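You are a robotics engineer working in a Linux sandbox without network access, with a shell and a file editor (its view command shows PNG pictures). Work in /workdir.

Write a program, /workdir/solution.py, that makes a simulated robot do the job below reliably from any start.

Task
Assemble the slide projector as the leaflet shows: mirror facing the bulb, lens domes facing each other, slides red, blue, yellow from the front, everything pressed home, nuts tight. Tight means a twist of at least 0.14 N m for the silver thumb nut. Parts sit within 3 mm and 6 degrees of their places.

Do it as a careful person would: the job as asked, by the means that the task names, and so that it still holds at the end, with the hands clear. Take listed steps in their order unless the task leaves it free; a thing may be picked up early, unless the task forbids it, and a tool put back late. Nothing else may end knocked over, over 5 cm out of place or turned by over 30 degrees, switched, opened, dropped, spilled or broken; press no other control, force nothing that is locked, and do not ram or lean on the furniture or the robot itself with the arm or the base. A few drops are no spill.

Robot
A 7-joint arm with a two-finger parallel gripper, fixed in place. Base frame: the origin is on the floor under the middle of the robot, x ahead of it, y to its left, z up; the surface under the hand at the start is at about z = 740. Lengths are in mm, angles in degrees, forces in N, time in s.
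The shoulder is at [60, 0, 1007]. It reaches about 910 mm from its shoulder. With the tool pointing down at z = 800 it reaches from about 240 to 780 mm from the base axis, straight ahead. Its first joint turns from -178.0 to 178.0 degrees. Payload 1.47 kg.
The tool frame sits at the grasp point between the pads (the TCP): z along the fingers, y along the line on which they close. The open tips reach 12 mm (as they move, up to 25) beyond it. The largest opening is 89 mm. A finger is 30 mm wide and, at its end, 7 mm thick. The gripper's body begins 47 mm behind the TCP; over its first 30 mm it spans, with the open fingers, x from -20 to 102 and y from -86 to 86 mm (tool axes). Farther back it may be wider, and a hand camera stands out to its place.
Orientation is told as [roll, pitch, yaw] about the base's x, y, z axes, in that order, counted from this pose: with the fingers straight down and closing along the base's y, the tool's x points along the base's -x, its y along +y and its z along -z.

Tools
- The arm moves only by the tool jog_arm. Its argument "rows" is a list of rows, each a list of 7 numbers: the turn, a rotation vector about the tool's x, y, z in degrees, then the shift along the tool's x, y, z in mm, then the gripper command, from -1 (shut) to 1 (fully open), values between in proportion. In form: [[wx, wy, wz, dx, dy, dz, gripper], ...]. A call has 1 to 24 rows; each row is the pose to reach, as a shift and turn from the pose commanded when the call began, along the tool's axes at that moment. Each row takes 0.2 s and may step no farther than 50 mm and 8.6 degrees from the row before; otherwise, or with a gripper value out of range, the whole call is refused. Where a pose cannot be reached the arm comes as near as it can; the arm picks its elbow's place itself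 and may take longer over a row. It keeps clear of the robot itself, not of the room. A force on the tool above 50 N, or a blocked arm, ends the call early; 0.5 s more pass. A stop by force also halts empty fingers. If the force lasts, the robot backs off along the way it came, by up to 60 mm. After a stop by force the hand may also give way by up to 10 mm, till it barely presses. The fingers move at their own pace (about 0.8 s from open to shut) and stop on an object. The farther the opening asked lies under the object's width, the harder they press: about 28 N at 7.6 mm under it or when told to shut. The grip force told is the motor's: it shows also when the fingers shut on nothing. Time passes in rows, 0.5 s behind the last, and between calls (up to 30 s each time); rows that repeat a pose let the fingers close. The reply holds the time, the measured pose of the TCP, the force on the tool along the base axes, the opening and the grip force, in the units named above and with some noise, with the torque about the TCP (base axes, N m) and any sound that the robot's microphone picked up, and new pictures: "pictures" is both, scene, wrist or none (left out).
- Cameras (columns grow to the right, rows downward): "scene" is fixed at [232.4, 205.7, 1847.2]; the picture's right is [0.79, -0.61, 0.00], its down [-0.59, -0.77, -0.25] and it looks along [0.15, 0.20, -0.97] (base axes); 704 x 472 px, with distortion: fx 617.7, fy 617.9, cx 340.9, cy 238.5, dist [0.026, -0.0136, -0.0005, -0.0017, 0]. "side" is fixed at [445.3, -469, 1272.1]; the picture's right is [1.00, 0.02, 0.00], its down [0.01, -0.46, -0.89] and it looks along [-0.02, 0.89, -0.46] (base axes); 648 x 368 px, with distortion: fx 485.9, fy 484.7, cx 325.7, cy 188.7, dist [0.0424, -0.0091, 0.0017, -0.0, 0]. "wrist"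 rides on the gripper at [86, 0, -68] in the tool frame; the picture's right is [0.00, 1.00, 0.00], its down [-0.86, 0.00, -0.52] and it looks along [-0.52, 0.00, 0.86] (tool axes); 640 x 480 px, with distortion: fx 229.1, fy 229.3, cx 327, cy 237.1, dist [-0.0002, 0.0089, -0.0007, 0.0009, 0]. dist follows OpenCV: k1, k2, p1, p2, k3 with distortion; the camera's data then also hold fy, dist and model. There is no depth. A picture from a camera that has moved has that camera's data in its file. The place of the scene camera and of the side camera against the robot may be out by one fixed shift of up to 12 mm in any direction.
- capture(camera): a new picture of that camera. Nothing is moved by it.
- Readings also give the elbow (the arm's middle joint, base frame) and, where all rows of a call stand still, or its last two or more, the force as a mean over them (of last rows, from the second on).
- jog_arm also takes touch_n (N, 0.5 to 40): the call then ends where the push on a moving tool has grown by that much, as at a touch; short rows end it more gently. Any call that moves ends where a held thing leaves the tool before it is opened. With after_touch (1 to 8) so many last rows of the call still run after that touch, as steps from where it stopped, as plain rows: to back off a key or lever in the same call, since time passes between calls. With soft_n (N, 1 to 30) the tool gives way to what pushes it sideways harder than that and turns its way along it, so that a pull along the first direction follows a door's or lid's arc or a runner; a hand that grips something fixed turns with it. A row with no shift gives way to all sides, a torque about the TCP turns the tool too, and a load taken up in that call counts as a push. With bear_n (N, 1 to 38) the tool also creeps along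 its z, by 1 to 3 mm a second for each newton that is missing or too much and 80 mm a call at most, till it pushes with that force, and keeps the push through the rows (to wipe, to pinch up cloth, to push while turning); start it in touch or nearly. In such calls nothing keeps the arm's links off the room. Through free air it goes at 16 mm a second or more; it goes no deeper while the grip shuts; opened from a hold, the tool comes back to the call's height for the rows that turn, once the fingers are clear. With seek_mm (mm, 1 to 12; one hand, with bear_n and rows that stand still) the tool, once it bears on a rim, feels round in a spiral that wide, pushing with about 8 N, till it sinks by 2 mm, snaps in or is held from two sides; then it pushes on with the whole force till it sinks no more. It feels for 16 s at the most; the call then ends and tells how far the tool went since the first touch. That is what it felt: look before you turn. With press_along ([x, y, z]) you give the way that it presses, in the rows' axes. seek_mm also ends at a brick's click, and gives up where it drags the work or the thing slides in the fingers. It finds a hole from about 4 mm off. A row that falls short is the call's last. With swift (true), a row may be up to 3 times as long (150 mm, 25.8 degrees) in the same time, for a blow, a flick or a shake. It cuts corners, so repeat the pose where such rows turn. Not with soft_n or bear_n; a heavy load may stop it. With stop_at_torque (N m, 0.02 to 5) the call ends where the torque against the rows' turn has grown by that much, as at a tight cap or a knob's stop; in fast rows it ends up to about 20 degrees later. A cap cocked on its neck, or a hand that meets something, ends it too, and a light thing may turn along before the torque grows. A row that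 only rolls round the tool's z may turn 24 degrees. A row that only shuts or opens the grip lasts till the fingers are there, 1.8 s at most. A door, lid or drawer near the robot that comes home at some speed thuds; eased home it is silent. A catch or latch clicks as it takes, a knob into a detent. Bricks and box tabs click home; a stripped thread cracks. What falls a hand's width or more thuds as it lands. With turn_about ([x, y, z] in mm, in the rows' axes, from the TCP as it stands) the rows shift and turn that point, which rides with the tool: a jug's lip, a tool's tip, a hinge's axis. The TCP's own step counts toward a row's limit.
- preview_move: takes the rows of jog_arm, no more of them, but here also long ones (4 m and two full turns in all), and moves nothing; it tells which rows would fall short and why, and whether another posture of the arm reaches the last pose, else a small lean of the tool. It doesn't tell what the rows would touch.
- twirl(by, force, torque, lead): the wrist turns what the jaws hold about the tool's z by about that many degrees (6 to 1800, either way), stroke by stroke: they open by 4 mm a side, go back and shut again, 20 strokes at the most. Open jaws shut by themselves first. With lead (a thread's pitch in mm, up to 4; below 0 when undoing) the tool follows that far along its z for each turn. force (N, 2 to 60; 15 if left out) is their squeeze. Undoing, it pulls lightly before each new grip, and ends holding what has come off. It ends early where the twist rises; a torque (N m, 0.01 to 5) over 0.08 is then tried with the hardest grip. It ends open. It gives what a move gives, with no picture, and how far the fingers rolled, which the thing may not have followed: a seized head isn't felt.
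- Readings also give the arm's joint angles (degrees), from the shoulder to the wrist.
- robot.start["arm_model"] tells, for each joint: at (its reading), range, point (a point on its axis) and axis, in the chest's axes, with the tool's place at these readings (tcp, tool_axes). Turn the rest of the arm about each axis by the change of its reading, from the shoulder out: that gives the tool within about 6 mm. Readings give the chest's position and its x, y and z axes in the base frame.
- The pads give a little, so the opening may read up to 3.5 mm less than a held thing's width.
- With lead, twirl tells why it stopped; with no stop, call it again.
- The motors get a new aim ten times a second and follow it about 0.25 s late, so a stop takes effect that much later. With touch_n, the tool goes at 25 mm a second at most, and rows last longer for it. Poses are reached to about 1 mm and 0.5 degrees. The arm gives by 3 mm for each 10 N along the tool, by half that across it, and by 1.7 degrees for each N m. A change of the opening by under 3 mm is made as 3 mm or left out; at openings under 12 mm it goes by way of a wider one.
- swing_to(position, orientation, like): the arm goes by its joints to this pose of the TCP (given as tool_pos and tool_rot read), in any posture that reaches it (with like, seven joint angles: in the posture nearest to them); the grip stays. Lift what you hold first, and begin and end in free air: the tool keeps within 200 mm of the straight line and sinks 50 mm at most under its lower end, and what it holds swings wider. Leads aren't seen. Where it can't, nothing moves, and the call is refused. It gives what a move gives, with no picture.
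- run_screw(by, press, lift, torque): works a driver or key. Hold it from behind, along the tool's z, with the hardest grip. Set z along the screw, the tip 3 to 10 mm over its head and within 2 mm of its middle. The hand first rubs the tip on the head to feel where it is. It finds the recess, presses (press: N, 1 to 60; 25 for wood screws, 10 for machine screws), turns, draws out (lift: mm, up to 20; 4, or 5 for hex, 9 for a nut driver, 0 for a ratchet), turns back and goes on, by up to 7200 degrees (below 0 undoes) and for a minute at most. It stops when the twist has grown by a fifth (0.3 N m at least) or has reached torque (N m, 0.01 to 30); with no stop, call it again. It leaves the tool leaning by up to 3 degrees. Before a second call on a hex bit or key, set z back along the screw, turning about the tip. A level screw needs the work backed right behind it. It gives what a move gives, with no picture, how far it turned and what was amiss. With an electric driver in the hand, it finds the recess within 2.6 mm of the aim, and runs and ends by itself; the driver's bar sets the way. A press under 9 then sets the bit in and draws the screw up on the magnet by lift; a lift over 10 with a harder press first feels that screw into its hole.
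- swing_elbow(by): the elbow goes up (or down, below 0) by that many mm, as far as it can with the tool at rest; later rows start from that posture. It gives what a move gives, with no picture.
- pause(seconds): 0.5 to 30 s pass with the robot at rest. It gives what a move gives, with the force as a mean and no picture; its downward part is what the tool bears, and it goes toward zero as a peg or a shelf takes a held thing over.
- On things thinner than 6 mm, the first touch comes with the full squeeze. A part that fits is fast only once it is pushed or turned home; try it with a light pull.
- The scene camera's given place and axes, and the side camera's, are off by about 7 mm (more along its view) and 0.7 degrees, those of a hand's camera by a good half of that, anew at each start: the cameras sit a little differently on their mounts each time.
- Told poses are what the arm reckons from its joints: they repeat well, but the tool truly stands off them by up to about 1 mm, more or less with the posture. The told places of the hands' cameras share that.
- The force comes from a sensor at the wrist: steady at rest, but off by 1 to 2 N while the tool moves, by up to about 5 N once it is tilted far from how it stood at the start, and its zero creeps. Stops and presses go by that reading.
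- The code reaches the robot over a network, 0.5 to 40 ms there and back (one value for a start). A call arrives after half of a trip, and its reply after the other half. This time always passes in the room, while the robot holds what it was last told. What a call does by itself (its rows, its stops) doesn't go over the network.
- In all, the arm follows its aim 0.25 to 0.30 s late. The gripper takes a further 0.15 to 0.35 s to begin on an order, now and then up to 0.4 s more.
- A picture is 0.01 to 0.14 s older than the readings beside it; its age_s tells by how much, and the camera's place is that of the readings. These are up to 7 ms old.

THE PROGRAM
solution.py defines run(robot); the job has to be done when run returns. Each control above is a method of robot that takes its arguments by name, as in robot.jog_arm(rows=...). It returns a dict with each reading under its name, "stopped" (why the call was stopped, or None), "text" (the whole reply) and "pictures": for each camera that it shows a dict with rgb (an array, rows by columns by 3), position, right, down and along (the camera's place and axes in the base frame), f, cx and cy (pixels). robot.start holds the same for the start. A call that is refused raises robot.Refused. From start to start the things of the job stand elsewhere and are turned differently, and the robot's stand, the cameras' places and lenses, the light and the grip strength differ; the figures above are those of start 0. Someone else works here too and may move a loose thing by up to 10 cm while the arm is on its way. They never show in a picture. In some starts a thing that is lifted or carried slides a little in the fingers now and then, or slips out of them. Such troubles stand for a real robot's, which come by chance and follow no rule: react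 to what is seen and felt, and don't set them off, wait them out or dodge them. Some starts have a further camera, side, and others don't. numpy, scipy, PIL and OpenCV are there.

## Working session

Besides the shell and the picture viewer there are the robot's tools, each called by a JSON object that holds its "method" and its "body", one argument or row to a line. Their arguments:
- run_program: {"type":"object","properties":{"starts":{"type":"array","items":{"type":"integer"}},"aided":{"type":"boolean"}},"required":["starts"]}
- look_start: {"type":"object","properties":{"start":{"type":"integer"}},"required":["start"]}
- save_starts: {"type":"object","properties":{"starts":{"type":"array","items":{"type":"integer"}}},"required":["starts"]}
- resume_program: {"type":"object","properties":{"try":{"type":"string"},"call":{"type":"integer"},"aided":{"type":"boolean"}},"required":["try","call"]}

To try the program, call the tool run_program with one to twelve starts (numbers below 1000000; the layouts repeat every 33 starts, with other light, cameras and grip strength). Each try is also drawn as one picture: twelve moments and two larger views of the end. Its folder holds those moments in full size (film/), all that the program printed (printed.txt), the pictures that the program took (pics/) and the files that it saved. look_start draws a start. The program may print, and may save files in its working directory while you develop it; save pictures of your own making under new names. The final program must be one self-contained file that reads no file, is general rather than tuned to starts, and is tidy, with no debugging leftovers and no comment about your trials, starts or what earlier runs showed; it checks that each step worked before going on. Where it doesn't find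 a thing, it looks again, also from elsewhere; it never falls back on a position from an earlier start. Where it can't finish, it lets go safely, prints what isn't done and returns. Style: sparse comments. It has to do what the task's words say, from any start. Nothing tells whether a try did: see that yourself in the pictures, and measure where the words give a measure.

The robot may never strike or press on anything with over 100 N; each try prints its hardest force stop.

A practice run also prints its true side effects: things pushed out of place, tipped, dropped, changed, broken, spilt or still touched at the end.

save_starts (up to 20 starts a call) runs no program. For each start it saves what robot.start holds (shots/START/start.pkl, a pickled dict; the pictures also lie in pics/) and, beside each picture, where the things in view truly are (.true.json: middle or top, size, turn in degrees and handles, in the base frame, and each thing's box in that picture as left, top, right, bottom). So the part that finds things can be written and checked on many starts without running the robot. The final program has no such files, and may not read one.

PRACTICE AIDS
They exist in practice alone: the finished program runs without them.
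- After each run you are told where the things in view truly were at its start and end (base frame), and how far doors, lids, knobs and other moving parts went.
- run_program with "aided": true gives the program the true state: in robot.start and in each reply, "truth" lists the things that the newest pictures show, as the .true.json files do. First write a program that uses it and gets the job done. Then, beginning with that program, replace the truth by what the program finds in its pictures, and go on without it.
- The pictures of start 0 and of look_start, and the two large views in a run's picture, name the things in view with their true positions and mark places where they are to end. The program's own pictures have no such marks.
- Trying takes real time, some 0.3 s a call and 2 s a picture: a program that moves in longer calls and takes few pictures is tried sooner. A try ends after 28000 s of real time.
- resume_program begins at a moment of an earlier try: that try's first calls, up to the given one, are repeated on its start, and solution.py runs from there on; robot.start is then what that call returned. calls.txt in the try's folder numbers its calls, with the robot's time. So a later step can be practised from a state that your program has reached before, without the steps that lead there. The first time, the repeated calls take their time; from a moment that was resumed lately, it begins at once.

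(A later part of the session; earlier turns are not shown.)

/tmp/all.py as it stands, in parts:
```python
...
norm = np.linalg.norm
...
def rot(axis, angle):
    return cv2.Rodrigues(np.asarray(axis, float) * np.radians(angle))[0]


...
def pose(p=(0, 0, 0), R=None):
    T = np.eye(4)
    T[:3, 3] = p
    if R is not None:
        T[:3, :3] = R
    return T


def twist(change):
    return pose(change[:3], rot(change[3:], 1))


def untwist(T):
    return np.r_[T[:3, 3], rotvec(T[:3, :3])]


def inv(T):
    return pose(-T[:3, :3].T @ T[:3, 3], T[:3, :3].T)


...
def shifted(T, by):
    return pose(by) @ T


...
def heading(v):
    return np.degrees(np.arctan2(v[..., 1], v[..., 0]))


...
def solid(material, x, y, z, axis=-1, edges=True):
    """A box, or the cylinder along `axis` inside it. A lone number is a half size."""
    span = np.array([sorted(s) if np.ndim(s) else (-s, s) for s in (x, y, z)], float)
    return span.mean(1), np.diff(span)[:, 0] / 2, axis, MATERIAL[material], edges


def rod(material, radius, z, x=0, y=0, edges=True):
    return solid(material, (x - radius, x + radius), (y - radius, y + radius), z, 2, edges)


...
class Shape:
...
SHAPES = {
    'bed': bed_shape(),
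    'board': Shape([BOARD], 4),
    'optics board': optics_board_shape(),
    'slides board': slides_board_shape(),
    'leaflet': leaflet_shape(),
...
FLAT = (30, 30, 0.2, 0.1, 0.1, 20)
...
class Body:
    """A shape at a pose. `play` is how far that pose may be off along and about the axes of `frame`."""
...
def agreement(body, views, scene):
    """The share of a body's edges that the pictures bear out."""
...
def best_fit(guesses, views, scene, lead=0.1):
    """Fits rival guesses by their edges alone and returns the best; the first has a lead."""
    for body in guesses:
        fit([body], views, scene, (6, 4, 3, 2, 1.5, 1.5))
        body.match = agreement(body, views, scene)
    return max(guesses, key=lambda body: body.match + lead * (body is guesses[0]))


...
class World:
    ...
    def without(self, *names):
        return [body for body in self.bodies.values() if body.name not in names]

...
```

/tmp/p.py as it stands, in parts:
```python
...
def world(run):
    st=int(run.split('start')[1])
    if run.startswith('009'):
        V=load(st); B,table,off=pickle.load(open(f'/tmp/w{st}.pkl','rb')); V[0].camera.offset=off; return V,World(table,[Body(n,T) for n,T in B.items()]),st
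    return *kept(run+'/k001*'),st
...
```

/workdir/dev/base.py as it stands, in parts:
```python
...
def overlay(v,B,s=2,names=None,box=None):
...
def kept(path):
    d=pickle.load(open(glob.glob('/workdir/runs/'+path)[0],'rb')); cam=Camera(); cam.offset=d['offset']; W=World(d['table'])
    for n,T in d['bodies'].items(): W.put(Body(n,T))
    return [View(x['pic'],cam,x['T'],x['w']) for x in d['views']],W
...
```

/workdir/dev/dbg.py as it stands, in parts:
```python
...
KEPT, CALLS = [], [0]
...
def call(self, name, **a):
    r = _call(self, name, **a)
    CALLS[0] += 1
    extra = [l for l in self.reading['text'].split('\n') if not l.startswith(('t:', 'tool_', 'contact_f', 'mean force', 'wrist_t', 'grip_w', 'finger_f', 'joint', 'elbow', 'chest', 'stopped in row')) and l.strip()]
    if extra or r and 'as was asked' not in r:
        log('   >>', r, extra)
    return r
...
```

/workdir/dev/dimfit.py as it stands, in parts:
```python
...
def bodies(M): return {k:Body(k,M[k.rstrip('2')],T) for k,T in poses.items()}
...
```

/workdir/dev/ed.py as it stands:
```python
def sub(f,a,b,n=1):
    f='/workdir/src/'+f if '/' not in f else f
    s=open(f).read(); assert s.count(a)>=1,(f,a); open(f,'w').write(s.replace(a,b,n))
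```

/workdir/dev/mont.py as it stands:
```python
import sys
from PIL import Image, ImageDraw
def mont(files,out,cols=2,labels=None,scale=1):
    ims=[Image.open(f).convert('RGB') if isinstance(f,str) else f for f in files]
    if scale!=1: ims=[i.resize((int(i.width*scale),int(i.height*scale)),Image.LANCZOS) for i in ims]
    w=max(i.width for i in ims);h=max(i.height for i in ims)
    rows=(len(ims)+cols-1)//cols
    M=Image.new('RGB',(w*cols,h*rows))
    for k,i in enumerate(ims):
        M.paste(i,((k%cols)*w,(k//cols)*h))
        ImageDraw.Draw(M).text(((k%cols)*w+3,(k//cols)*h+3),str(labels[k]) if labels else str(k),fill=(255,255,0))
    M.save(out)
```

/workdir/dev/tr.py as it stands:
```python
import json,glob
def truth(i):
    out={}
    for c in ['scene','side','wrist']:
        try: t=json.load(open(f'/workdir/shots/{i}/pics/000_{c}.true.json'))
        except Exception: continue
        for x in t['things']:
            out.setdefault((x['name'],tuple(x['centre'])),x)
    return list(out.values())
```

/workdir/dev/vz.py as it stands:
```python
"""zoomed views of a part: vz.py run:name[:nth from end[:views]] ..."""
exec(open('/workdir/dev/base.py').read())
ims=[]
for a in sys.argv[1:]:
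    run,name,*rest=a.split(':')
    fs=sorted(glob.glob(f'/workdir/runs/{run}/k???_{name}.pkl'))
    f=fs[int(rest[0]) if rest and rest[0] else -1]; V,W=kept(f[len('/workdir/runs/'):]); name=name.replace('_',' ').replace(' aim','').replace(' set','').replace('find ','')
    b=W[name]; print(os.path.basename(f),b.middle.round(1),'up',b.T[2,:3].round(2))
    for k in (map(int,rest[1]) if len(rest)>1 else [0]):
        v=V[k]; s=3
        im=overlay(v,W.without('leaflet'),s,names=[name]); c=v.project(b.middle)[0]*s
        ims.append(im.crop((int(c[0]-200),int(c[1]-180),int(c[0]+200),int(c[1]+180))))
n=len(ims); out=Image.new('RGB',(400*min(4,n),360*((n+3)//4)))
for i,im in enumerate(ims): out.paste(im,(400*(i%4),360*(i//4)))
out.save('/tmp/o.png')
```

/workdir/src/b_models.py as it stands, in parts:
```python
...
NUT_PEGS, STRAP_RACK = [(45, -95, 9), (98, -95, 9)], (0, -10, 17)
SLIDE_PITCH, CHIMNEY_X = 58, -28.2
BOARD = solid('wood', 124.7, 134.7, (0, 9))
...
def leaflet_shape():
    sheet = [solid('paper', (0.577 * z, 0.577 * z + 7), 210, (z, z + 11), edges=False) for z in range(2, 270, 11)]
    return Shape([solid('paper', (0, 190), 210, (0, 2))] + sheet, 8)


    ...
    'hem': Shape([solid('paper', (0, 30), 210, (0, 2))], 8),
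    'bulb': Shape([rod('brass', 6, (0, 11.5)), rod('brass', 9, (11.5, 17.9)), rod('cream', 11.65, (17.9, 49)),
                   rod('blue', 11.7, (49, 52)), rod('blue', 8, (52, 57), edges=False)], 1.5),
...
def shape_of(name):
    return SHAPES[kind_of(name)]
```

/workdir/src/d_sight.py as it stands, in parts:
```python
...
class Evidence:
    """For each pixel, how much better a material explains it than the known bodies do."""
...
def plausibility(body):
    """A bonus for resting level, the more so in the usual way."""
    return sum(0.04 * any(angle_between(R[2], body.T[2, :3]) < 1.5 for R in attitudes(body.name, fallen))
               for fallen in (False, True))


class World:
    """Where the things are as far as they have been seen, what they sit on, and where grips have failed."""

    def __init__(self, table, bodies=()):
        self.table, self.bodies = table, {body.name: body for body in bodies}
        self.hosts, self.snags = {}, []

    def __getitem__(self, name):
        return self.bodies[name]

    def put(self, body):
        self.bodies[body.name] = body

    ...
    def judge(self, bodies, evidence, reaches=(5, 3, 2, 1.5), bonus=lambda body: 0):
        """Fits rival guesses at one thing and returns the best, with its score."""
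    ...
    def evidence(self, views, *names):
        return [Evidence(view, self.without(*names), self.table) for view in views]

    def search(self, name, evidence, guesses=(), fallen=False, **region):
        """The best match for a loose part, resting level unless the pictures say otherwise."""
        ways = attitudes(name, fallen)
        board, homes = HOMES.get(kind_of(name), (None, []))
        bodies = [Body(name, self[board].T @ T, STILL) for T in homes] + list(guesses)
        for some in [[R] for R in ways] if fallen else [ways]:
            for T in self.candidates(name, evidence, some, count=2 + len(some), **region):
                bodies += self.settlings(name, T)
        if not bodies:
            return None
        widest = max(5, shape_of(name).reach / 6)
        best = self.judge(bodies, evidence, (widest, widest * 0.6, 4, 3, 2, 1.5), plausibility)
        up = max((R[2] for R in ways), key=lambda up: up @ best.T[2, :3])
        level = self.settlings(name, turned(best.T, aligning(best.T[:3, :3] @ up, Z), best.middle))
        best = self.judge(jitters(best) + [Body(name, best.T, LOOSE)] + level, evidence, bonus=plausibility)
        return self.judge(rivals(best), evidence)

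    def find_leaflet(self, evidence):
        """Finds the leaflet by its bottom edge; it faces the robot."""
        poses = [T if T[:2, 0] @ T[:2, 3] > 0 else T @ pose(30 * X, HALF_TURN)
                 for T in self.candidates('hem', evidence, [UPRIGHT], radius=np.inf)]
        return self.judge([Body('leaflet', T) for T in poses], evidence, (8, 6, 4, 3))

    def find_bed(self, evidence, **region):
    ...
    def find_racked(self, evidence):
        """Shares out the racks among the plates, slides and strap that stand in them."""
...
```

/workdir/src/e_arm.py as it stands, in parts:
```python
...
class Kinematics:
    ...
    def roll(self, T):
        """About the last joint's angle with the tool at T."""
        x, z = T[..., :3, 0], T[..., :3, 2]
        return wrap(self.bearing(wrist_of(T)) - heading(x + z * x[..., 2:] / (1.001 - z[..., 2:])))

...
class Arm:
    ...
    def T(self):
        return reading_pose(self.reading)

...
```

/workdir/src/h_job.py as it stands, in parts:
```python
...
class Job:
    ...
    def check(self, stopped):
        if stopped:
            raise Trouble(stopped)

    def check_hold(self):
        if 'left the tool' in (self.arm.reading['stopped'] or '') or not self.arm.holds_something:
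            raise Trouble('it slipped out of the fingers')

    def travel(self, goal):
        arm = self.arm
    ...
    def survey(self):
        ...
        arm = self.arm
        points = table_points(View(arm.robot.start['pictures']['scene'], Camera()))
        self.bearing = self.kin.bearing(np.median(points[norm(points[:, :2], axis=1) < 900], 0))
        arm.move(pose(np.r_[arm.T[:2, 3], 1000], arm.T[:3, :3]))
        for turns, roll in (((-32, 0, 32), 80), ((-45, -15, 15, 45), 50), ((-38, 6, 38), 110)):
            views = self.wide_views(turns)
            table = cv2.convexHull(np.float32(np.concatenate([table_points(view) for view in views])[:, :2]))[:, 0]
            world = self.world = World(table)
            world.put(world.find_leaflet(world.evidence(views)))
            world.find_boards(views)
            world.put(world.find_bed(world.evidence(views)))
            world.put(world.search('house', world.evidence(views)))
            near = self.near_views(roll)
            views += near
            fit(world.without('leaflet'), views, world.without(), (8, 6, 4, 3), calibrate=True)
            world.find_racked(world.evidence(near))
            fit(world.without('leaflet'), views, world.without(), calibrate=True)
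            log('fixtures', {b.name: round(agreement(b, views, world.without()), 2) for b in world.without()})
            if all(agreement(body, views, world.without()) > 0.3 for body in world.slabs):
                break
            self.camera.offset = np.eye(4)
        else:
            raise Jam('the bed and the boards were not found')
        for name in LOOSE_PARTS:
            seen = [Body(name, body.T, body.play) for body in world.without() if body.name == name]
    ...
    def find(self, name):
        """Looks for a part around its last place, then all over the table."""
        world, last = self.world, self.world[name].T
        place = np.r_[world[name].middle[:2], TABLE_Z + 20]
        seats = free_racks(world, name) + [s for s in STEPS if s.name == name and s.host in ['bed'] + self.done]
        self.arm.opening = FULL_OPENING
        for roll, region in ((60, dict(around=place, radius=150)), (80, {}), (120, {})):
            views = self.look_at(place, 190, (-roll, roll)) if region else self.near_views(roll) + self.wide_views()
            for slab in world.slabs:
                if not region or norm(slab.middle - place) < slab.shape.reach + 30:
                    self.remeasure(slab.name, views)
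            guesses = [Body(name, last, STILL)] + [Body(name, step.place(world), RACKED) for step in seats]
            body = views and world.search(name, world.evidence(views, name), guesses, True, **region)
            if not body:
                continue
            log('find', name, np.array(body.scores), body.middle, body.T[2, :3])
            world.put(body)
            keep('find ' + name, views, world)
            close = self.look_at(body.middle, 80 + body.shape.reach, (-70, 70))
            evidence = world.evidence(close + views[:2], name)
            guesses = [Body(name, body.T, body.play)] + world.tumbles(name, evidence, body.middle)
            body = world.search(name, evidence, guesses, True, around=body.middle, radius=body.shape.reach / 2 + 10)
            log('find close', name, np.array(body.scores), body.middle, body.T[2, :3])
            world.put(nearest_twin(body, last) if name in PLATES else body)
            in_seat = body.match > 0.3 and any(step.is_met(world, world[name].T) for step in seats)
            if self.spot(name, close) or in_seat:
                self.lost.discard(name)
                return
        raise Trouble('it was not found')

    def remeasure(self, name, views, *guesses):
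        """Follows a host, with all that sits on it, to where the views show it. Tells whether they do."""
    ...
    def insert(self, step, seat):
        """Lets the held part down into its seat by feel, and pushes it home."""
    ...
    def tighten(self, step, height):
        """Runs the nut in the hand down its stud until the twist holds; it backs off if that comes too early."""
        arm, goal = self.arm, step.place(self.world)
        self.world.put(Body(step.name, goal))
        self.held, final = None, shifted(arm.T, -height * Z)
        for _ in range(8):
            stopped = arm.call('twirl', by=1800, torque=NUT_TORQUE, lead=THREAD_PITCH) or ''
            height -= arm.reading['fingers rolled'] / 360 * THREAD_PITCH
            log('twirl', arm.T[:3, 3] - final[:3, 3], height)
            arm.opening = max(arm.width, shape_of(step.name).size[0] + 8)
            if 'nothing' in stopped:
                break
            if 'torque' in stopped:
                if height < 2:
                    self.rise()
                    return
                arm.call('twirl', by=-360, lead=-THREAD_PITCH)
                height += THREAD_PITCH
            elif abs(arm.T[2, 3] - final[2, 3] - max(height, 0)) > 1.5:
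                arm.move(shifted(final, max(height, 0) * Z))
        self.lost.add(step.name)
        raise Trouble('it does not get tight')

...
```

```bash
cd /workdir && python3 - <<'EOF'
import sys; sys.path.insert(0,'dev')
from ed import sub
sub('src/h_job.py','''                arm.move(shifted(final, max(height, 0) * Z))
''','''                arm.move(pose(final + max(height, 0) * Z, arm.T[:3, :3]))
''')
sub('src/h_job.py','''elif abs(arm.T[2, 3] - final[2, 3] - max''','''elif abs(arm.T[2, 3] - final[2] - max''')
sub('src/h_job.py','''None, shifted(arm.T, -height * Z)''','''None, arm.T[:3, 3] - height * Z''')
sub('src/h_job.py','''arm.T[:3, 3] - final[:3, 3], height)''','''arm.T[:3, 3] - final, height)''')
sub('src/e_arm.py','''            if stopped:
                return stopped
        return None

    def move''','''            if stopped:
                return stopped
            miss = untwist(inv(here @ twist(np.roll(last, 3))) @ self.T)
            if path and (norm(miss[:3]) > 20 or norm(miss[3:]) > 7):
                return 'the arm fell short'
        return None

    def move''')
sub('dev/dbg.py','''    CALLS[0] += 1
''','''    CALLS[0] += 1
    if CALLS[0] > 1800: os._exit(3)
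''')
EOF
grep -n "while " src/*.py; for s in 43 18 22 23 25 27 28 29; do echo "--$s"; dev/lg.sh 021_start$s "TROUBLE|JAM|STOP|aside|find|remeas|shove|sag|out of reach" 150 | head -24; done; tail -3 runs/021_start29/log.txt | cut -c1-200; ps aux --sort=-%cpu | head -4 | cut -c1-200
```

```text
src/e_arm.py:124:        while path:
src/e_arm.py:128:            while path and len(rows) < 24 and norm(last[:3]) < 120:
src/g_plan.py:264:            while hand.depths(apply(inv(T), skin)).min() < 2.5:
src/h_job.py:279:        while self.lost:
src/h_job.py:345:        while heights[-1] > -4:
--43
--18
[115] remeasure bed [-0.15 -0.14 -0.02] 0.47
--22
--23
[133] remeasure bed [-0.22 0.18 -0. ] 0.4
[162] remeasure bed [-0.28 -0.18 -0. ] 0.39
--25
[259] remeasure slides board [-0.06 -0.11 -0.03] 0.58
[259] find nut 2 [0.46 0.6 ] [614.78 -62.77 755.11] [-0. 0. 1.]
[265] find close nut 2 [0.94 0.59] [614.8 -62.74 754.78] [-0. 0.01 1. ]
[294] find carrier [0.73 0.24] [773.35 312.1 761.5 ] [-0. 0. 1.]
[300] find close carrier [0.74 0.2 ] [783.14 322.37 761.51] [0. 0. 1.]
[320] remeasure optics board [ 0.23 -0.01 -0.07] 0.54
[320] remeasure slides board [ 0.14 0.4 -0.01] 0.53
[320] remeasure bed [ 0.33 -0.53 0.04] 0.37
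[320] find carrier [1.45 0.19] [781.15 318.16 761.43] [ 0. -0. 1.]
[325] find close carrier [0.6 0.22] [806.29 329.29 761.5 ] [-0. -0. 1.]
[346] remeasure optics board [-0. -0.04 -0.03] 0.56
[346] remeasure slides board [-0.23 -0.16 0.03] 0.56
[346] remeasure bed [ 0.05 0.05 -0. ] 0.37
[346] find carrier [1.04 0.25] [780.52 318.4 761.46] [-0. 0. 1.]
[351] find close carrier [0.61 0.22] [806.39 329.5 761.51] [ 0. -0. 1.]
[351] TROUBLE it was not found
[358] find carrier [0.81 0.18] [785.19 312.73 761.51] [-0. -0. 1.]
[364] find close carrier [0.81 0.17] [786.12 314.04 761.5 ] [-0. -0. 1.]
[384] remeasure optics board [ 0.03 -0.03 -0.02] 0.54
[384] remeasure slides board [ 0.24 0.15 -0.03] 0.54
[384] remeasure bed [-0.1 -0.13 0.01] 0.36
[384] find carrier [1.43 0.19] [781.21 318.14 761.43] [ 0. -0. 1.]
[389] find close carrier [0.62 0.2 ] [788.12 313.04 761.49] [-0. -0. 1.]
[410] remeasure optics board [0. 0.03 0.03] 0.55
--27
[158] aside house [324.96 549.88 740. ] None
[183] remeasure bed [-0.06 0.38 -0. ] 0.11
[183] remeasure bed [-0.07 0.37 -0. ] 0.11
--28
[5] sag 27 [-10. -28. 62. 136. 51. 30. -36.]
[21] sag 29 [ 31. 36. 59. 92. -32. 70. -63.]
[113] remeasure bed [ 0.19 0.14 -0.01] 0.52
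[284] >> None ['out of reach, approached as far as the arm can: row 5 (row 5: joint 7 at its end (1 is at the shoulder); short by 2.0 mm and 8.0 degre
[285] >> None ['out of reach, approached as far as the arm can: row 1 (row 1: joint 7 at its end (1 is at the shoulder); short by 0.0 mm and 8.0 degre
[286] >> None ['out of reach, approached as far as the arm can: row 1 (row 1: joint 7 at its end (1 is at the shoulder); short by 0.0 mm and 8.0 degre
[287] >> None ['out of reach, approached as far as the arm can: row 1 (row 1: joint 7 at its end (1 is at the shoulder); short by 0.0 mm and 8.0 degre
[288] >> None ['out of reach, approached as far as the arm can: row 1 (row 1: joint 7 at its end (1 is at the shoulder); short by 0.0 mm and 8.0 degre
[289] >> None ['out of reach, approached as far as the arm can: row 1 (row 1: joint 7 at its end (1 is at the shoulder); short by 0.0 mm and 8.0 degre
[290] >> None ['out of reach, approached as far as the arm can: row 1 (row 1: joint 7 at its end (1 is at the shoulder); short by 0.0 mm and 8.0 degre
[291] >> None ['out of reach, approached as far as the arm can: row 1 (row 1: joint 7 at its end (1 is at the shoulder); short by 0.0 mm and 8.0 degre
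[292] >> None ['out of reach, approached as far as the arm can: row 1 (row 1: joint 7 at its end (1 is at the shoulder); short by 0.0 mm and 8.0 degre
[293] >> None ['out of reach, approached as far as the arm can: row 1 (row 1: joint 7 at its end (1 is at the shoulder); short by 0.0 mm and 8.0 degre
[294] >> None ['out of reach, approached as far as the arm can: row 1 (row 1: joint 7 at its end (1 is at the shoulder); short by 0.0 mm and 8.0 degre
[295] >> None ['out of reach, approached as far as the arm can: row 1 (row 1: joint 7 at its end (1 is at the shoulder); short by 0.0 mm and 8.0 degre
[296] >> None ['out of reach, approached as far as the arm can: row 1 (row 1: joint 7 at its end (1 is at the shoulder); short by 0.0 mm and 8.0 degre
[297] >> None ['out of reach, approached as far as the arm can: row 1 (row 1: joint 7 at its end (1 is at the shoulder); short by 0.0 mm and 8.0 degre
[298] >> None ['out of reach, approached as far as the arm can: row 1 (row 1: joint 7 at its end (1 is at the shoulder); short by 0.0 mm and 8.0 degre
[299] >> None ['out of reach, approached as far as the arm can: row 1 (row 1: joint 7 at its end (1 is at the shoulder); short by 0.0 mm and 8.0 degre
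[300] >> None ['out of reach, approached as far as the arm can: row 1 (row 1: joint 7 at its end (1 is at the shoulder); short by 0.0 mm and 8.0 degre
[301] >> None ['out of reach, approached as far as the arm can: row 1 (row 1: joint 7 at its end (1 is at the shoulder); short by 0.0 mm and 8.0 degre
[302] >> None ['out of reach, approached as far as the arm can: row 1 (row 1: joint 7 at its end (1 is at the shoulder); short by 0.0 mm and 8.0 degre
[303] >> None ['out of reach, approached as far as the arm can: row 1 (row 1: joint 7 at its end (1 is at the shoulder); short by 0.0 mm and 8.0 degre
[304] >> None ['out of reach, approached as far as the arm can: row 1 (row 1: joint 7 at its end (1 is at the shoulder); short by 0.0 mm and 8.0 degre
--29
[204] aside barrel [370. 190. 764.9] None
[216] remeasure bed [-0.32 0.6 -0.03] 0.46
[216] find barrel [1.2 0.45] [368.38 191.54 764.91] [-1. -0. 0.]
[222] find close barrel [1.33 0.46] [368.43 191.42 765.07] [-1. -0. 0.]
[280] >> None ['out of reach, approached as far as the arm can: row 5 (row 5: joint 7 at its end (1 is at the shoulder); short by 0.0 mm and 5.0 degre
[281] >> None ['out of reach, approached as far as the arm can: row 1 (row 1: joint 7 at its end (1 is at the shoulder); short by 1.0 mm and 7.0 degre
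[282] >> None ['out of reach, approached as far as the arm can: row 1 (row 1: joint 7 at its end (1 is at the shoulder); short by 1.0 mm and 8.0 degre
[283] >> None ['out of reach, approached as far as the arm can: row 1 (row 1: joint 7 at its end (1 is at the shoulder); short by 1.0 mm and 8.0 degre
[284] >> None ['out of reach, approached as far as the arm can: row 1 (row 1: joint 7 at its end (1 is at the shoulder); short by 0.0 mm and 8.0 degre
[285] >> None ['out of reach, approached as far as the arm can: row 1 (row 1: joint 7 at its end (1 is at the shoulder); short by 0.0 mm and 8.0 degre
[286] >> None ['out of reach, approached as far as the arm can: row 1 (row 1: joint 7 at its end (1 is at the shoulder); short by 0.0 mm and 8.0 degre
[287] >> None ['out of reach, approached as far as the arm can: row 1 (row 1: joint 7 at its end (1 is at the shoulder); short by 0.0 mm and 8.0 degre
[288] >> None ['out of reach, approached as far as the arm can: row 1 (row 1: joint 7 at its end (1 is at the shoulder); short by 0.0 mm and 8.0 degre
[289] >> None ['out of reach, approached as far as the arm can: row 1 (row 1: joint 7 at its end (1 is at the shoulder); short by 0.0 mm and 8.0 degre
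[290] >> None ['out of reach, approached as far as the arm can: row 1 (row 1: joint 7 at its end (1 is at the shoulder); short by 0.0 mm and 8.0 degre
[291] >> None ['out of reach, approached as far as the arm can: row 1 (row 1: joint 7 at its end (1 is at the shoulder); short by 0.0 mm and 8.0 degre
[292] >> None ['out of reach, approached as far as the arm can: row 1 (row 1: joint 7 at its end (1 is at the shoulder); short by 0.0 mm and 8.0 degre
[293] >> None ['out of reach, approached as far as the arm can: row 1 (row 1: joint 7 at its end (1 is at the shoulder); short by 0.0 mm and 8.0 degre
[294] >> None ['out of reach, approached as far as the arm can: row 1 (row 1: joint 7 at its end (1 is at the shoulder); short by 0.0 mm and 8.0 degre
[295] >> None ['out of reach, approached as far as the arm can: row 1 (row 1: joint 7 at its end (1 is at the shoulder); short by 0.0 mm and 8.0 degre
[296] >> None ['out of reach, approached as far as the arm can: row 1 (row 1: joint 7 at its end (1 is at the shoulder); short by 0.0 mm and 8.0 degre
[297] >> None ['out of reach, approached as far as the arm can: row 1 (row 1: joint 7 at its end (1 is at the shoulder); short by 0.0 mm and 8.0 degre
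[298] >> None ['out of reach, approached as far as the arm can: row 1 (row 1: joint 7 at its end (1 is at the shoulder); short by 0.0 mm and 8.0 degre
[299] >> None ['out of reach, approached as far as the arm can: row 1 (row 1: joint 7 at its end (1 is at the shoulder); short by 0.0 mm and 8.0 degre
[48493]    >> None ['out of reach, approached as far as the arm can: row 1 (row 1: joint 7 at its end (1 is at the shoulder); short by 0.0 mm and 8.0 degrees)']
[48494]    >> None ['out of reach, approached as far as the arm can: row 1 (row 1: joint 7 at its end (1 is at the shoulder); short by 0.0 mm and 8.0 degrees)']
[48495]    >> None ['out of reach, approached as far as the arm can: row 1 (row 1: joint 7 at its end (1 is at the shoulder); short by 0.0 mm and 8.0 degrees)']
USER       PID %CPU %MEM    VSZ   RSS TTY      STAT START   TIME COMMAND
root         1  0.6  0.3  65160 13156 ?        S<Ll 07:24   4:58 /process_api --firecracker-init --addr 0.0.0.0:2024 --max-ws-buffer-size 32768 --block-local-connections --log-vsock-port 5002 --contro
root      3988  0.1  0.0      0     0 ?        I    19:54   0:00 [kdamond.0]
```

```bash
cd /workdir && grep -c "out of reach" runs/01[6-9]*/log.txt runs/02*/log.txt | grep -v ":0"; sed -n '/== carrier/,/== red/p' runs/021_start25/log.txt | grep -v -E "travel|remeas" | sed -E 's/ +/ /g' | cut -c1-130 | sed -n '1,6p;28,60p'; grep found runs/021_start25/log.txt | sed -E 's/ +/ /g'; python3 dev/vz.py 021_start25:find_carrier:0:01 021_start25:carrier:2:01 021_start25:carrier:4:01 021_start25:carrier:-2:01
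```

```text
runs/021_start28/log.txt:47142
runs/021_start29/log.txt:48216
[286] == carrier
[286] take carrier 10.3 9.9 21.9 [30, 30]
[289] spot carrier [ 0.62 -0.27 0. -0.04 -0.03 1.82] [-0.27 0.07]
[289] spot carrier [-0.19 -0.04 0. -0.02 -0.04 4.26] [-0.17 0.15]
[294] find carrier [0.73 0.24] [773.35 312.1 761.5 ] [-0. 0. 1.]
[300] find close carrier [0.74 0.2 ] [783.14 322.37 761.51] [0. 0. 1.]
[416] spot carrier [ 0.01 0.01 0. -0. 0. 0. ] [1.19 0.49]
[416] take carrier 2.5 73.6 88.8 [0, 0]
[419] spot carrier [-0.07 0.14 -0.12 -0.26 -0.12 0.06] [1.16 0.41]
[423] down [ 0.06 0.76 -0.38 0.03 0.08 0.03] [-0.2 -0.3 -0.8]
[424] grip 73.6 73.6 25.7 [-0.2 -0.3 -0.9] [-0.01 0.69 -0.38 0.03 0.08 0.03]
[428] in hand [-0.21 0.15 0.04 -0.1 -0.2 -0.04] 0.5
[428] aim [-0.06 0.03 -0.01] 0.39 118
[432] depth [0.29 0.3 0.44] [-0.7 -0.4 -0.4]
[432] depth [0.29 0.3 0.44] [-0.7 -0.4 -0.4]
[432] depth [0.29 0.3 0.44] [-0.7 -0.4 -0.4]
[433] pressed [0.39 0.5 0.24] [-2.4 -4.3 15.5]
[437] verify [0.26 0.41 0.05] [ 0.12 0.04 -0.3 ] 0.52
[437] == red slide
[21] found house [2.38 0.62] [198.29 682.24 794.39] 5.4
[21] found barrel [1.4 0.57] [708.79 105.96 774.11] 90.0
[21] found carrier [1.54 0.19] [768.22 305.87 761.39] 0.0
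[21] found cowl [1.07 0.62] [322.89 546.77 755.67] 20.4
[21] found bulb [1.02 0.52] [159.05 388.02 779.48] 1.0
[21] found knob [2.11 0.57] [675.32 -55.5 754.35] 26.9
[21] found nut 1 [1.04 0.6 ] [576.88 -39.17 755.25] 0.0
[21] found nut 2 [0.32 0.61] [614.72 -62.76 755.15] 0.3
[351] TROUBLE it was not found
k044_find_carrier.pkl [773.4 312.1 761.5] up [-0.  0.  1.]
k045_carrier.pkl [783.1 322.4 761.5] up [0. 0. 1.]
k048_carrier.pkl [806.3 329.3 761.5] up [-0. -0.  1.]
k060_carrier.pkl [607.3 147.6 770.4] up [-0. -0.  1.]
```

View /tmp/o.png

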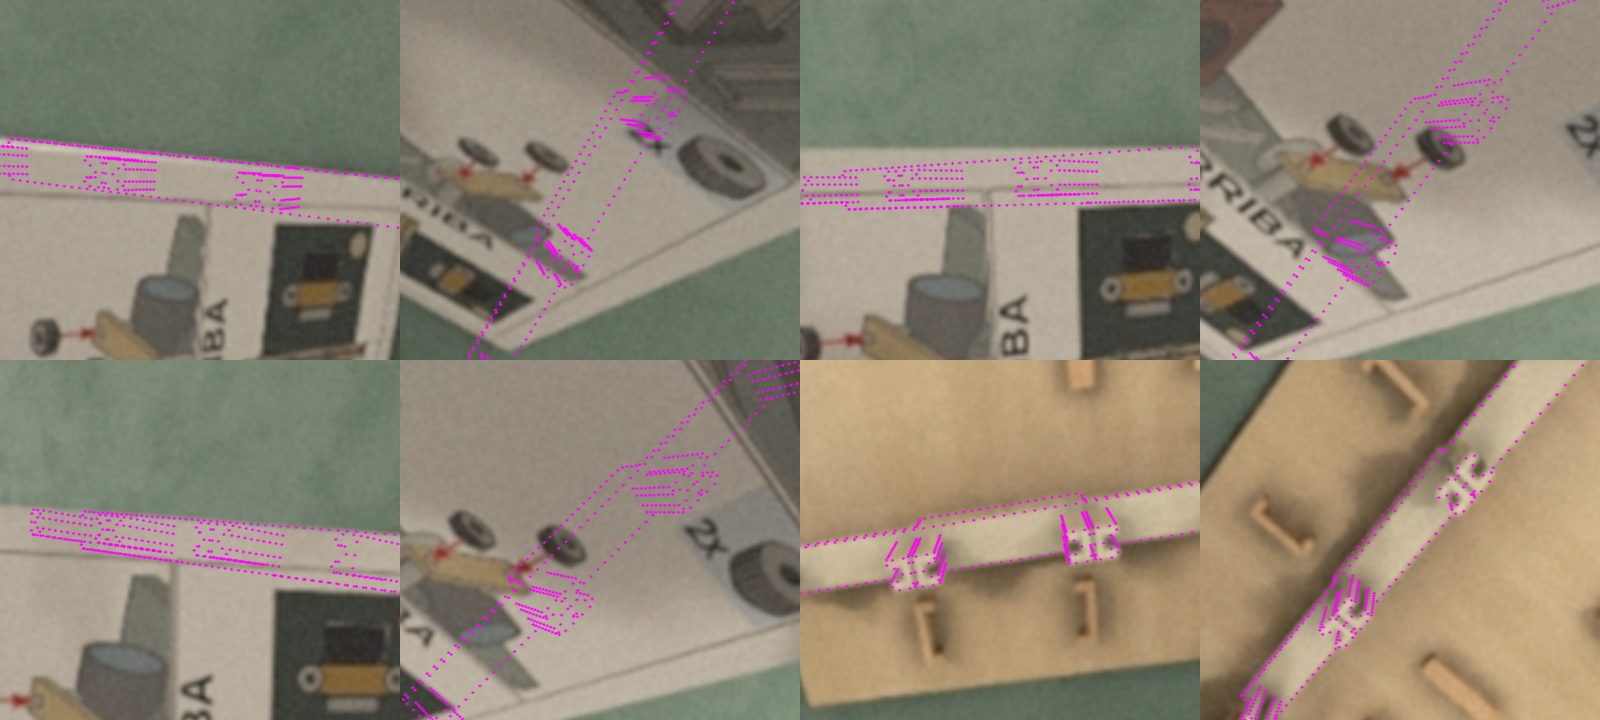

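```bash
cd /workdir && cat > /tmp/t6.py <<'EOF'
exec(open('/workdir/dev/base.py').read())
for f in sorted(glob.glob('/workdir/runs/0[12]*/k???_survey.pkl')):
    r=f.split('runs/')[1]
    if r[:3]<'016': continue
    V,W=kept(r); b=W['leaflet']
    print(r[:11],b.T[:3,3].round(),round(norm(b.T[:2,3]-(60,0))),'yaw',round(heading(b.T[:3,0])),'bearing',round(heading(b.T[:3,3]-(60,0,0))),round(agreement(b,V[:3],W.without()),2))
V,W=kept('021_start25/k???_survey.pkl')
mont([overlay(v,W.without(),1,['leaflet','carrier']) for v in V[:3]],'/tmp/o.png',3)
EOF
python3 /tmp/t6.py
```

```text
016_start33 [691. 531. 740.] 825 yaw 43 bearing 40 0.04
016_start34 [595. 531. 740.] 754 yaw 46 bearing 45 0.14
016_start35 [709. 571. 740.] 864 yaw 41 bearing 41 0.14
016_start39 [559. 427. 740.] 657 yaw 39 bearing 41 0.21
016_start40 [660. 557. 740.] 819 yaw 40 bearing 43 0.06
016_start46 [523. 542. 740.] 713 yaw 56 bearing 50 0.28
016_start57 [568. 630. 740.] 809 yaw 47 bearing 51 0.42
016_start59 [544. 518. 740.] 709 yaw 37 bearing 47 0.31
017_start33 [691. 531. 740.] 825 yaw 43 bearing 40 0.04
017_start35 [709. 570. 740.] 864 yaw 41 bearing 41 0.15
017_start40 [660. 557. 740.] 819 yaw 40 bearing 43 0.06
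017_start46 [522. 543. 740.] 713 yaw 56 bearing 50 0.27
019_start37 [536. 455. 740.] 658 yaw 51 bearing 44 0.04
019_start38 [595. 568. 740.] 781 yaw 48 bearing 47 0.12
019_start41 [624. 580. 740.] 809 yaw 42 bearing 46 0.42
019_start46 [522. 542. 740.] 713 yaw 56 bearing 50 0.28
020_start10 [647. 568. 740.] 817 yaw 56 bearing 44 0.07
020_start12 [552. 506. 740.] 706 yaw 46 bearing 46 0.12
020_start14 [581. 566. 740.] 769 yaw 45 bearing 47 0.02
020_start15 [538. 571. 740.] 745 yaw 42 bearing 50 0.05
020_start17 [598. 471. 740.] 715 yaw 43 bearing 41 0.04
020_start4/ [536. 449. 740.] 654 yaw 51 bearing 43 0.28
020_start5/ [588. 555. 740.] 766 yaw 48 bearing 46 0.06
020_start8/ [623. 590. 740.] 815 yaw 42 bearing 46 0.21
021_start18 [526. 477. 740.] 667 yaw 45 bearing 46 0.22
021_start22 [579. 563. 740.] 766 yaw 43 bearing 47 0.23
021_start23 [539. 526. 740.] 711 yaw 44 bearing 48 0.01
021_start25 [531. 408. 740.] 623 yaw 48 bearing 41 0.46
021_start27 [567. 592. 740.] 780 yaw 45 bearing 49 0.02
021_start28 [532. 526. 740.] 707 yaw 47 bearing 48 0.23
021_start29 [578. 485. 740.] 709 yaw 39 bearing 43 0.29
021_start43 [643. 568. 740.] 814 yaw 57 bearing 44 0.14
```

View /tmp/o.png

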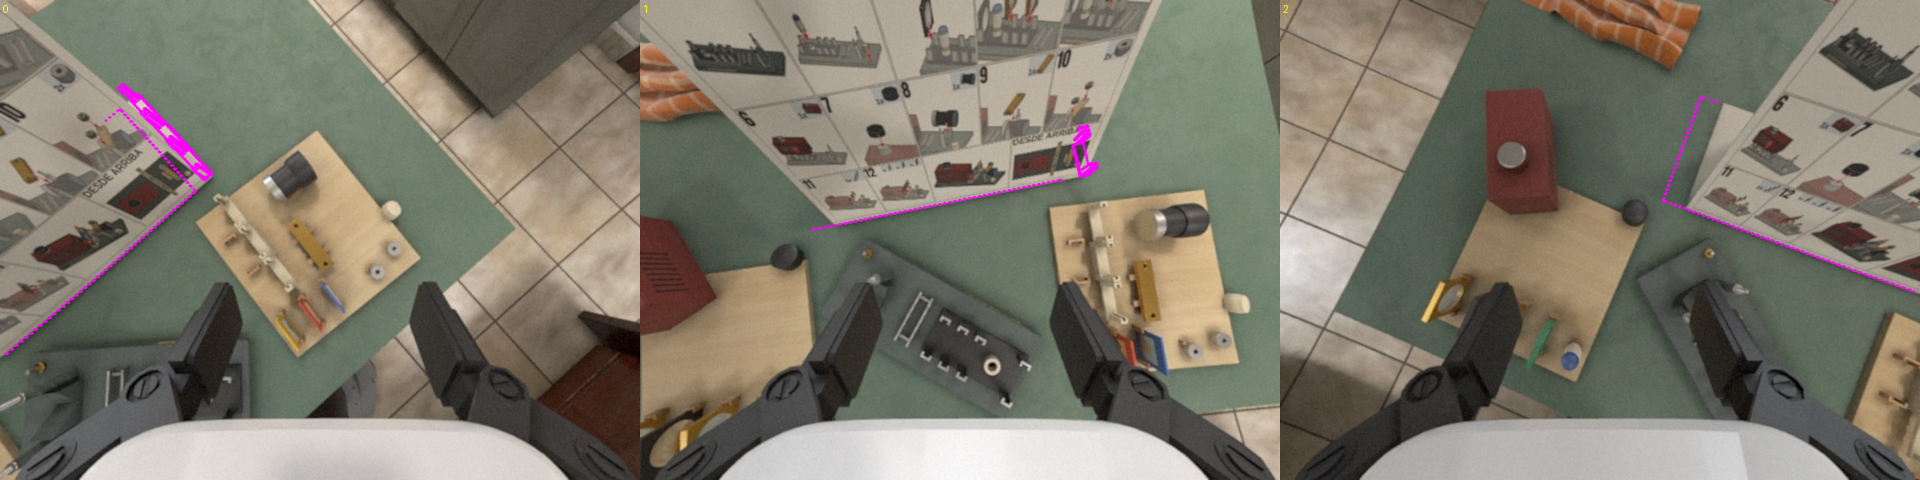

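```bash
cd /workdir && cat > /tmp/t7.py <<'EOF'
exec(open('/workdir/dev/base.py').read())
SHAPES['sheet']=Shape([solid('paper',(0,1),210,(0,297))],8)
LEAN=pose((0,0,1),rot(Y,30)); ims=[]
for f in sorted(glob.glob('/workdir/runs/02*/k???_survey.pkl')):
    r=f.split('runs/')[1]; V,W=kept(r); b=W['leaflet']; t=time.time()
    G=[Body('sheet',b.T@pose((0,y,0))@LEAN,(30,30,0.2,0.1,3,10),b.T) for y in range(-48,49,12)]
    s=best_fit(G,V[:3],W.without('leaflet'),0)
    print(r[:11],untwist(inv(b.T)@s.T@inv(LEAN)),np.array([g.match for g in G]),round(time.time()-t,1))
    if r[:11] in('021_start25','021_start23'): ims+=[overlay(v,W.without('leaflet')+[s],1,['sheet']) for v in V[:3]]
mont(ims,'/tmp/o.png',3,scale=0.8)
EOF
python3 /tmp/t7.py
```

```text
020_start10 [-6.39 -1.18  0.03  0.   -3.34 -0.27] [0.55 0.56 0.56 0.6  0.72 0.61 0.56 0.55 0.56] 0.6
020_start12 [ 5.19 -4.57  0.01  0.   -2.42  0.14] [0.4  0.43 0.45 0.67 0.67 0.48 0.47 0.44 0.45] 0.5
020_start14 [-5.01  5.    0.02 -0.   -2.37 -0.13] [0.48 0.47 0.49 0.56 0.67 0.58 0.55 0.51 0.49] 0.5
020_start15 [ 5.58 -3.25  0.01  0.01 -1.74 -0.5 ] [0.47 0.5  0.52 0.73 0.73 0.6  0.5  0.49 0.51] 0.5
020_start17 [-5.27 -4.1   0.01  0.01 -2.41 -0.15] [0.43 0.45 0.45 0.74 0.74 0.54 0.44 0.42 0.45] 0.4
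020_start4/ [-1.69  0.47  0.04  0.04 -1.82  0.12] [0.43 0.47 0.48 0.54 0.73 0.53 0.47 0.46 0.45] 0.4
020_start5/ [ 3.16  2.79  0.02  0.   -2.37 -0.11] [0.47 0.5  0.5  0.53 0.66 0.66 0.5  0.52 0.5 ] 0.5
020_start8/ [-5.63 -0.03  0.03  0.01 -2.47 -0.02] [0.52 0.54 0.55 0.61 0.67 0.6  0.54 0.54 0.52] 0.5
021_start18 [-4.15 -0.52  0.02  0.   -1.38  0.02] [0.39 0.39 0.4  0.44 0.62 0.48 0.41 0.4  0.39] 0.5
021_start22 [-1.89 -6.65  0.02 -0.01 -1.75  0.23] [0.47 0.49 0.51 0.64 0.58 0.53 0.51 0.49 0.51] 0.5
021_start23 [-5.38 -3.    0.02 -0.01 -1.65 -0.16] [0.46 0.44 0.48 0.51 0.58 0.48 0.48 0.48 0.47] 0.5
021_start25 [ -0.3  -38.91   0.05  -0.03  -0.9   -0.2 ] [0.48 0.68 0.45 0.4  0.4  0.41 0.4  0.37 0.4 ] 0.6
021_start27 [-5.33 -3.83  0.04  0.01 -3.92  0.07] [0.52 0.54 0.56 0.68 0.68 0.58 0.45 0.54 0.53] 0.6
021_start28 [-4.52 -0.14  0.02  0.01 -2.42 -0.12] [0.46 0.45 0.46 0.57 0.66 0.51 0.44 0.45 0.44] 0.6
021_start29 [ 0.06 -0.02  0.01  0.01 -1.98  1.03] [0.45 0.49 0.5  0.54 0.66 0.6  0.5  0.5  0.48] 0.5
021_start43 [-3.34 -6.18  0.02 -0.01 -3.57 -0.65] [0.55 0.56 0.59 0.68 0.68 0.56 0.54 0.5  0.53] 0.5
```

View /tmp/o.png

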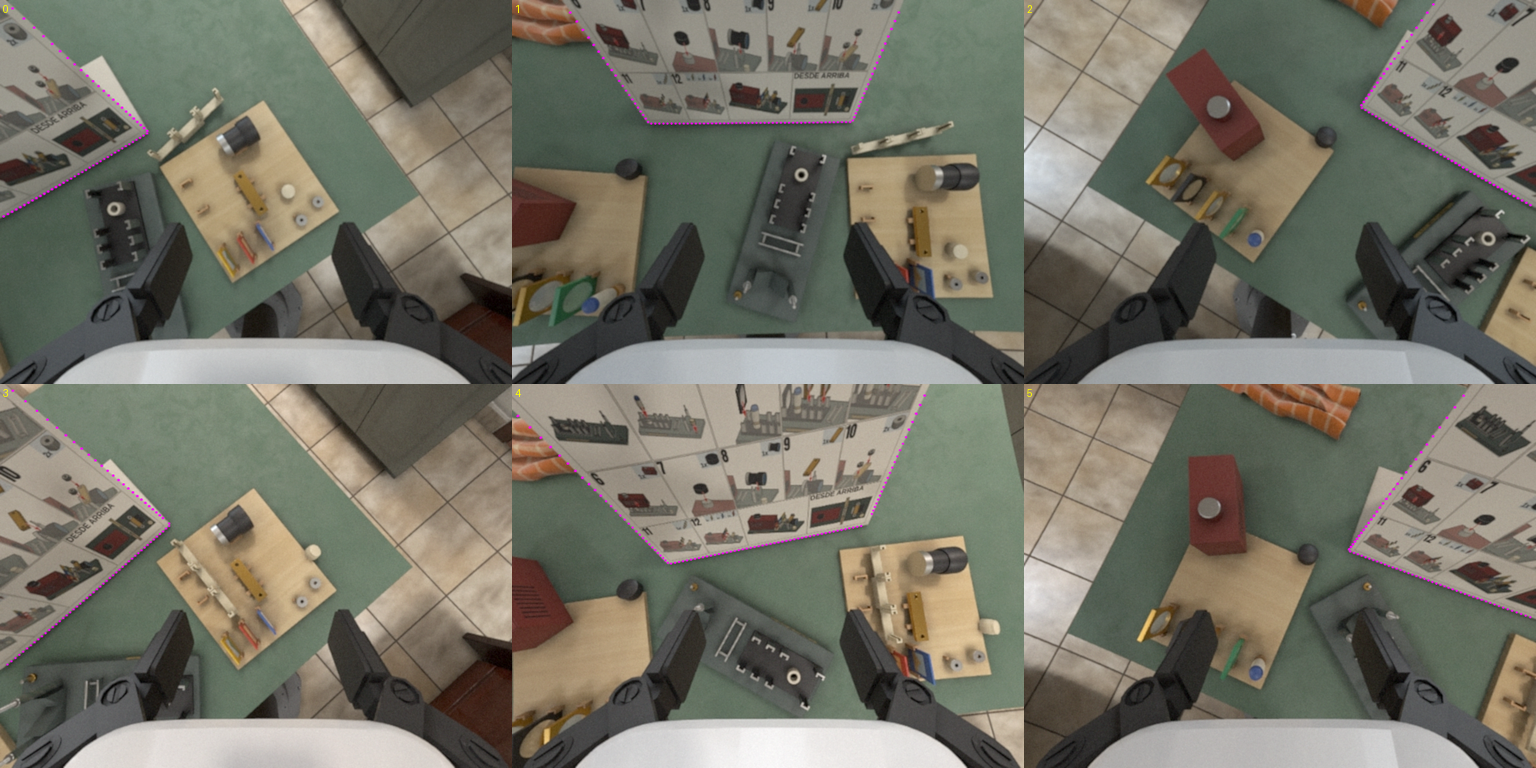

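```bash
cd /workdir && python3 - <<'EOF'
import sys; sys.path.insert(0,'dev')
from ed import sub
M,S,H='src/b_models.py','src/d_sight.py','src/h_job.py'
sub(M,'''    sheet = [solid('paper', (0.577 * z, 0.577 * z + 7), 210, (z, z + 11), edges=False) for z in range(2, 270, 11)]
    return Shape([solid('paper', (0, 190), 210, (0, 2))] + sheet, 8)
''','''    slope = np.tan(np.radians(LEAFLET_LEAN))
    sheet = [solid('paper', (slope * z, slope * z + 7), 212, (z, z + 11), edges=False) for z in range(2, 270, 11)]
    return Shape([solid('paper', (0, 190), 212, (0, 2))] + sheet, 8)
''')
sub(M,"SLIDE_PITCH, CHIMNEY_X = 58, -28.2","SLIDE_PITCH, CHIMNEY_X, LEAFLET_LEAN = 58, -28.2, 28")
sub(M,"""    'bulb': Shape([rod('brass', 6,""","""    'sheet': Shape([solid('paper', (0, 1), 210, (0, 297))], 8),
    'bulb': Shape([rod('brass', 6,""")
sub(S,'''        return self.judge([Body('leaflet', T) for T in poses], evidence, (8, 6, 4, 3))
''','''        self.put(self.judge([Body('leaflet', T) for T in poses], evidence, (8, 6, 4, 3)))
        self.align_leaflet([seen.view for seen in evidence])

    def align_leaflet(self, views):
        """Shifts the leaflet until its slanting sides fit too."""
        T, lean = self['leaflet'].T, pose(Z, rot(Y, LEAFLET_LEAN))
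        sheets = [Body('sheet', T @ pose(y * Y) @ lean, FLAT, T) for y in range(-96, 97, 12)]
        self.put(Body('leaflet', best_fit(sheets, views, self.without('leaflet'), 0).T @ inv(lean)))
''')
sub(H,"            world.put(world.find_leaflet(world.evidence(views)))\n","            world.find_leaflet(world.evidence(views))\n")
sub(H,"""            world.find_racked(world.evidence(near))
""","""            world.align_leaflet(views)
            world.find_racked(world.evidence(near))
""")
sub(S,'''        widest = max(5, shape_of(name).reach / 6)
        best = self.judge(bodies, evidence, (widest, widest * 0.6, 4, 3, 2, 1.5), plausibility)
''','''
        def bonus(body):
            return plausibility(body) - 0.2 * sum(norm(body.middle - p) < body.shape.reach / 2 for p in self.misses)

        widest = max(5, shape_of(name).reach / 6)
        best = self.judge(bodies, evidence, (widest, widest * 0.6, 4, 3, 2, 1.5), bonus)
''')
sub(S,"self.hosts, self.snags = {}, []","self.hosts, self.snags, self.misses = {}, [], []")
sub(S,'"""Where the things are as far as they have been seen, what they sit on, and where grips have failed."""','"""Where the things were seen, what they sit on, and where grips and searches have failed."""')
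sub(H,'''                self.lost.discard(name)
                return
''','''                self.lost.discard(name)
                world.misses = []
                return
            world.misses.append(body.middle)
''')
EOF
cat > /tmp/t8.py <<'EOF'
exec(open('/workdir/dev/base.py').read())
for r in sys.argv[1:]:
    V,W=kept(r+'/k???_survey.pkl'); T=W['leaflet'].T; W.find_leaflet([Evidence(v,[],W.table) for v in V[:3]]); print(untwist(inv(T)@W['leaflet'].T)); W.align_leaflet(V); print(untwist(inv(T)@W['leaflet'].T))
    del W.bodies['carrier']
    b=W.search('carrier',W.evidence(V,'carrier')); print(b.middle,b.scores)
EOF
python3 /tmp/t8.py 021_start25 021_start23; grep -h found runs/02*/log.txt | sed -E 's/ +/ /g; s/\[[0-9]+\] found //' | awk -F'[][]' '{split($2,a," "); printf "%s %.2f\n",$1,a[2]+0.25*(a[1]>1.5?1.5:a[1])}' | sort | awk '{k=$1 (NF>2?$2:""); v[k]=v[k]" "$NF} END{for(k in v)print k,v[k]}'
```

```text
[ 21.12 527.7    0.04  -0.01   0.02 -41.18]
[ 32.4  535.88   0.04  -0.01   0.02 -42.55]
[505.03 438.4  761.45] (np.float64(2.382321024199665), np.float64(0.15467817829316907))
[ -5.01 121.16   0.03  -0.04  -0.01  -0.23]
[-5.04 30.44  0.2  -0.08 -0.01 -0.23]
[703.74 281.08 761.55] (np.float64(2.183690255250002), np.float64(0.5122537010242836))
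barrel  0.60 0.64 0.65 0.69 0.69 0.71 0.74 0.76 0.81 0.90 0.91 0.91 0.91 0.92 0.94 0.95
house  0.83 0.85 0.96 0.98 0.99 0.99 1.02 1.02 1.02 1.04 1.04 1.06 1.08 1.09 1.09 1.12
<run_path>.Jam:mirror:  0.00
bulb  0.71 0.75 0.75 0.76 0.78 0.79 0.79 0.80 0.81 0.81 0.82 0.83 0.83 0.84 0.84 0.85
carrier  0.56 0.72 0.74 0.77 0.78 0.80 0.81 0.81 0.81 0.81 0.89 0.91 0.92 0.93 0.97 0.98
knob  0.72 0.74 0.77 0.78 0.81 0.81 0.83 0.86 0.90 0.94 0.94 0.94 0.97 0.98 0.99 1.02
nut1  0.76 0.79 0.79 0.82 0.83 0.83 0.85 0.86 0.86 0.87 0.89 0.89 0.91 0.92 0.96 1.04
0.38  0.38 0.38 0.38 0.38 0.38
nut2  0.59 0.61 0.64 0.64 0.65 0.67 0.68 0.68 0.69 0.70 0.73 0.74 0.74 0.77 0.82 0.89
cowl  0.85 0.89 0.90 1.01 1.06 1.07 1.07 1.08 1.09 1.12 1.14 1.15 1.17 1.19 1.21 1.21
```

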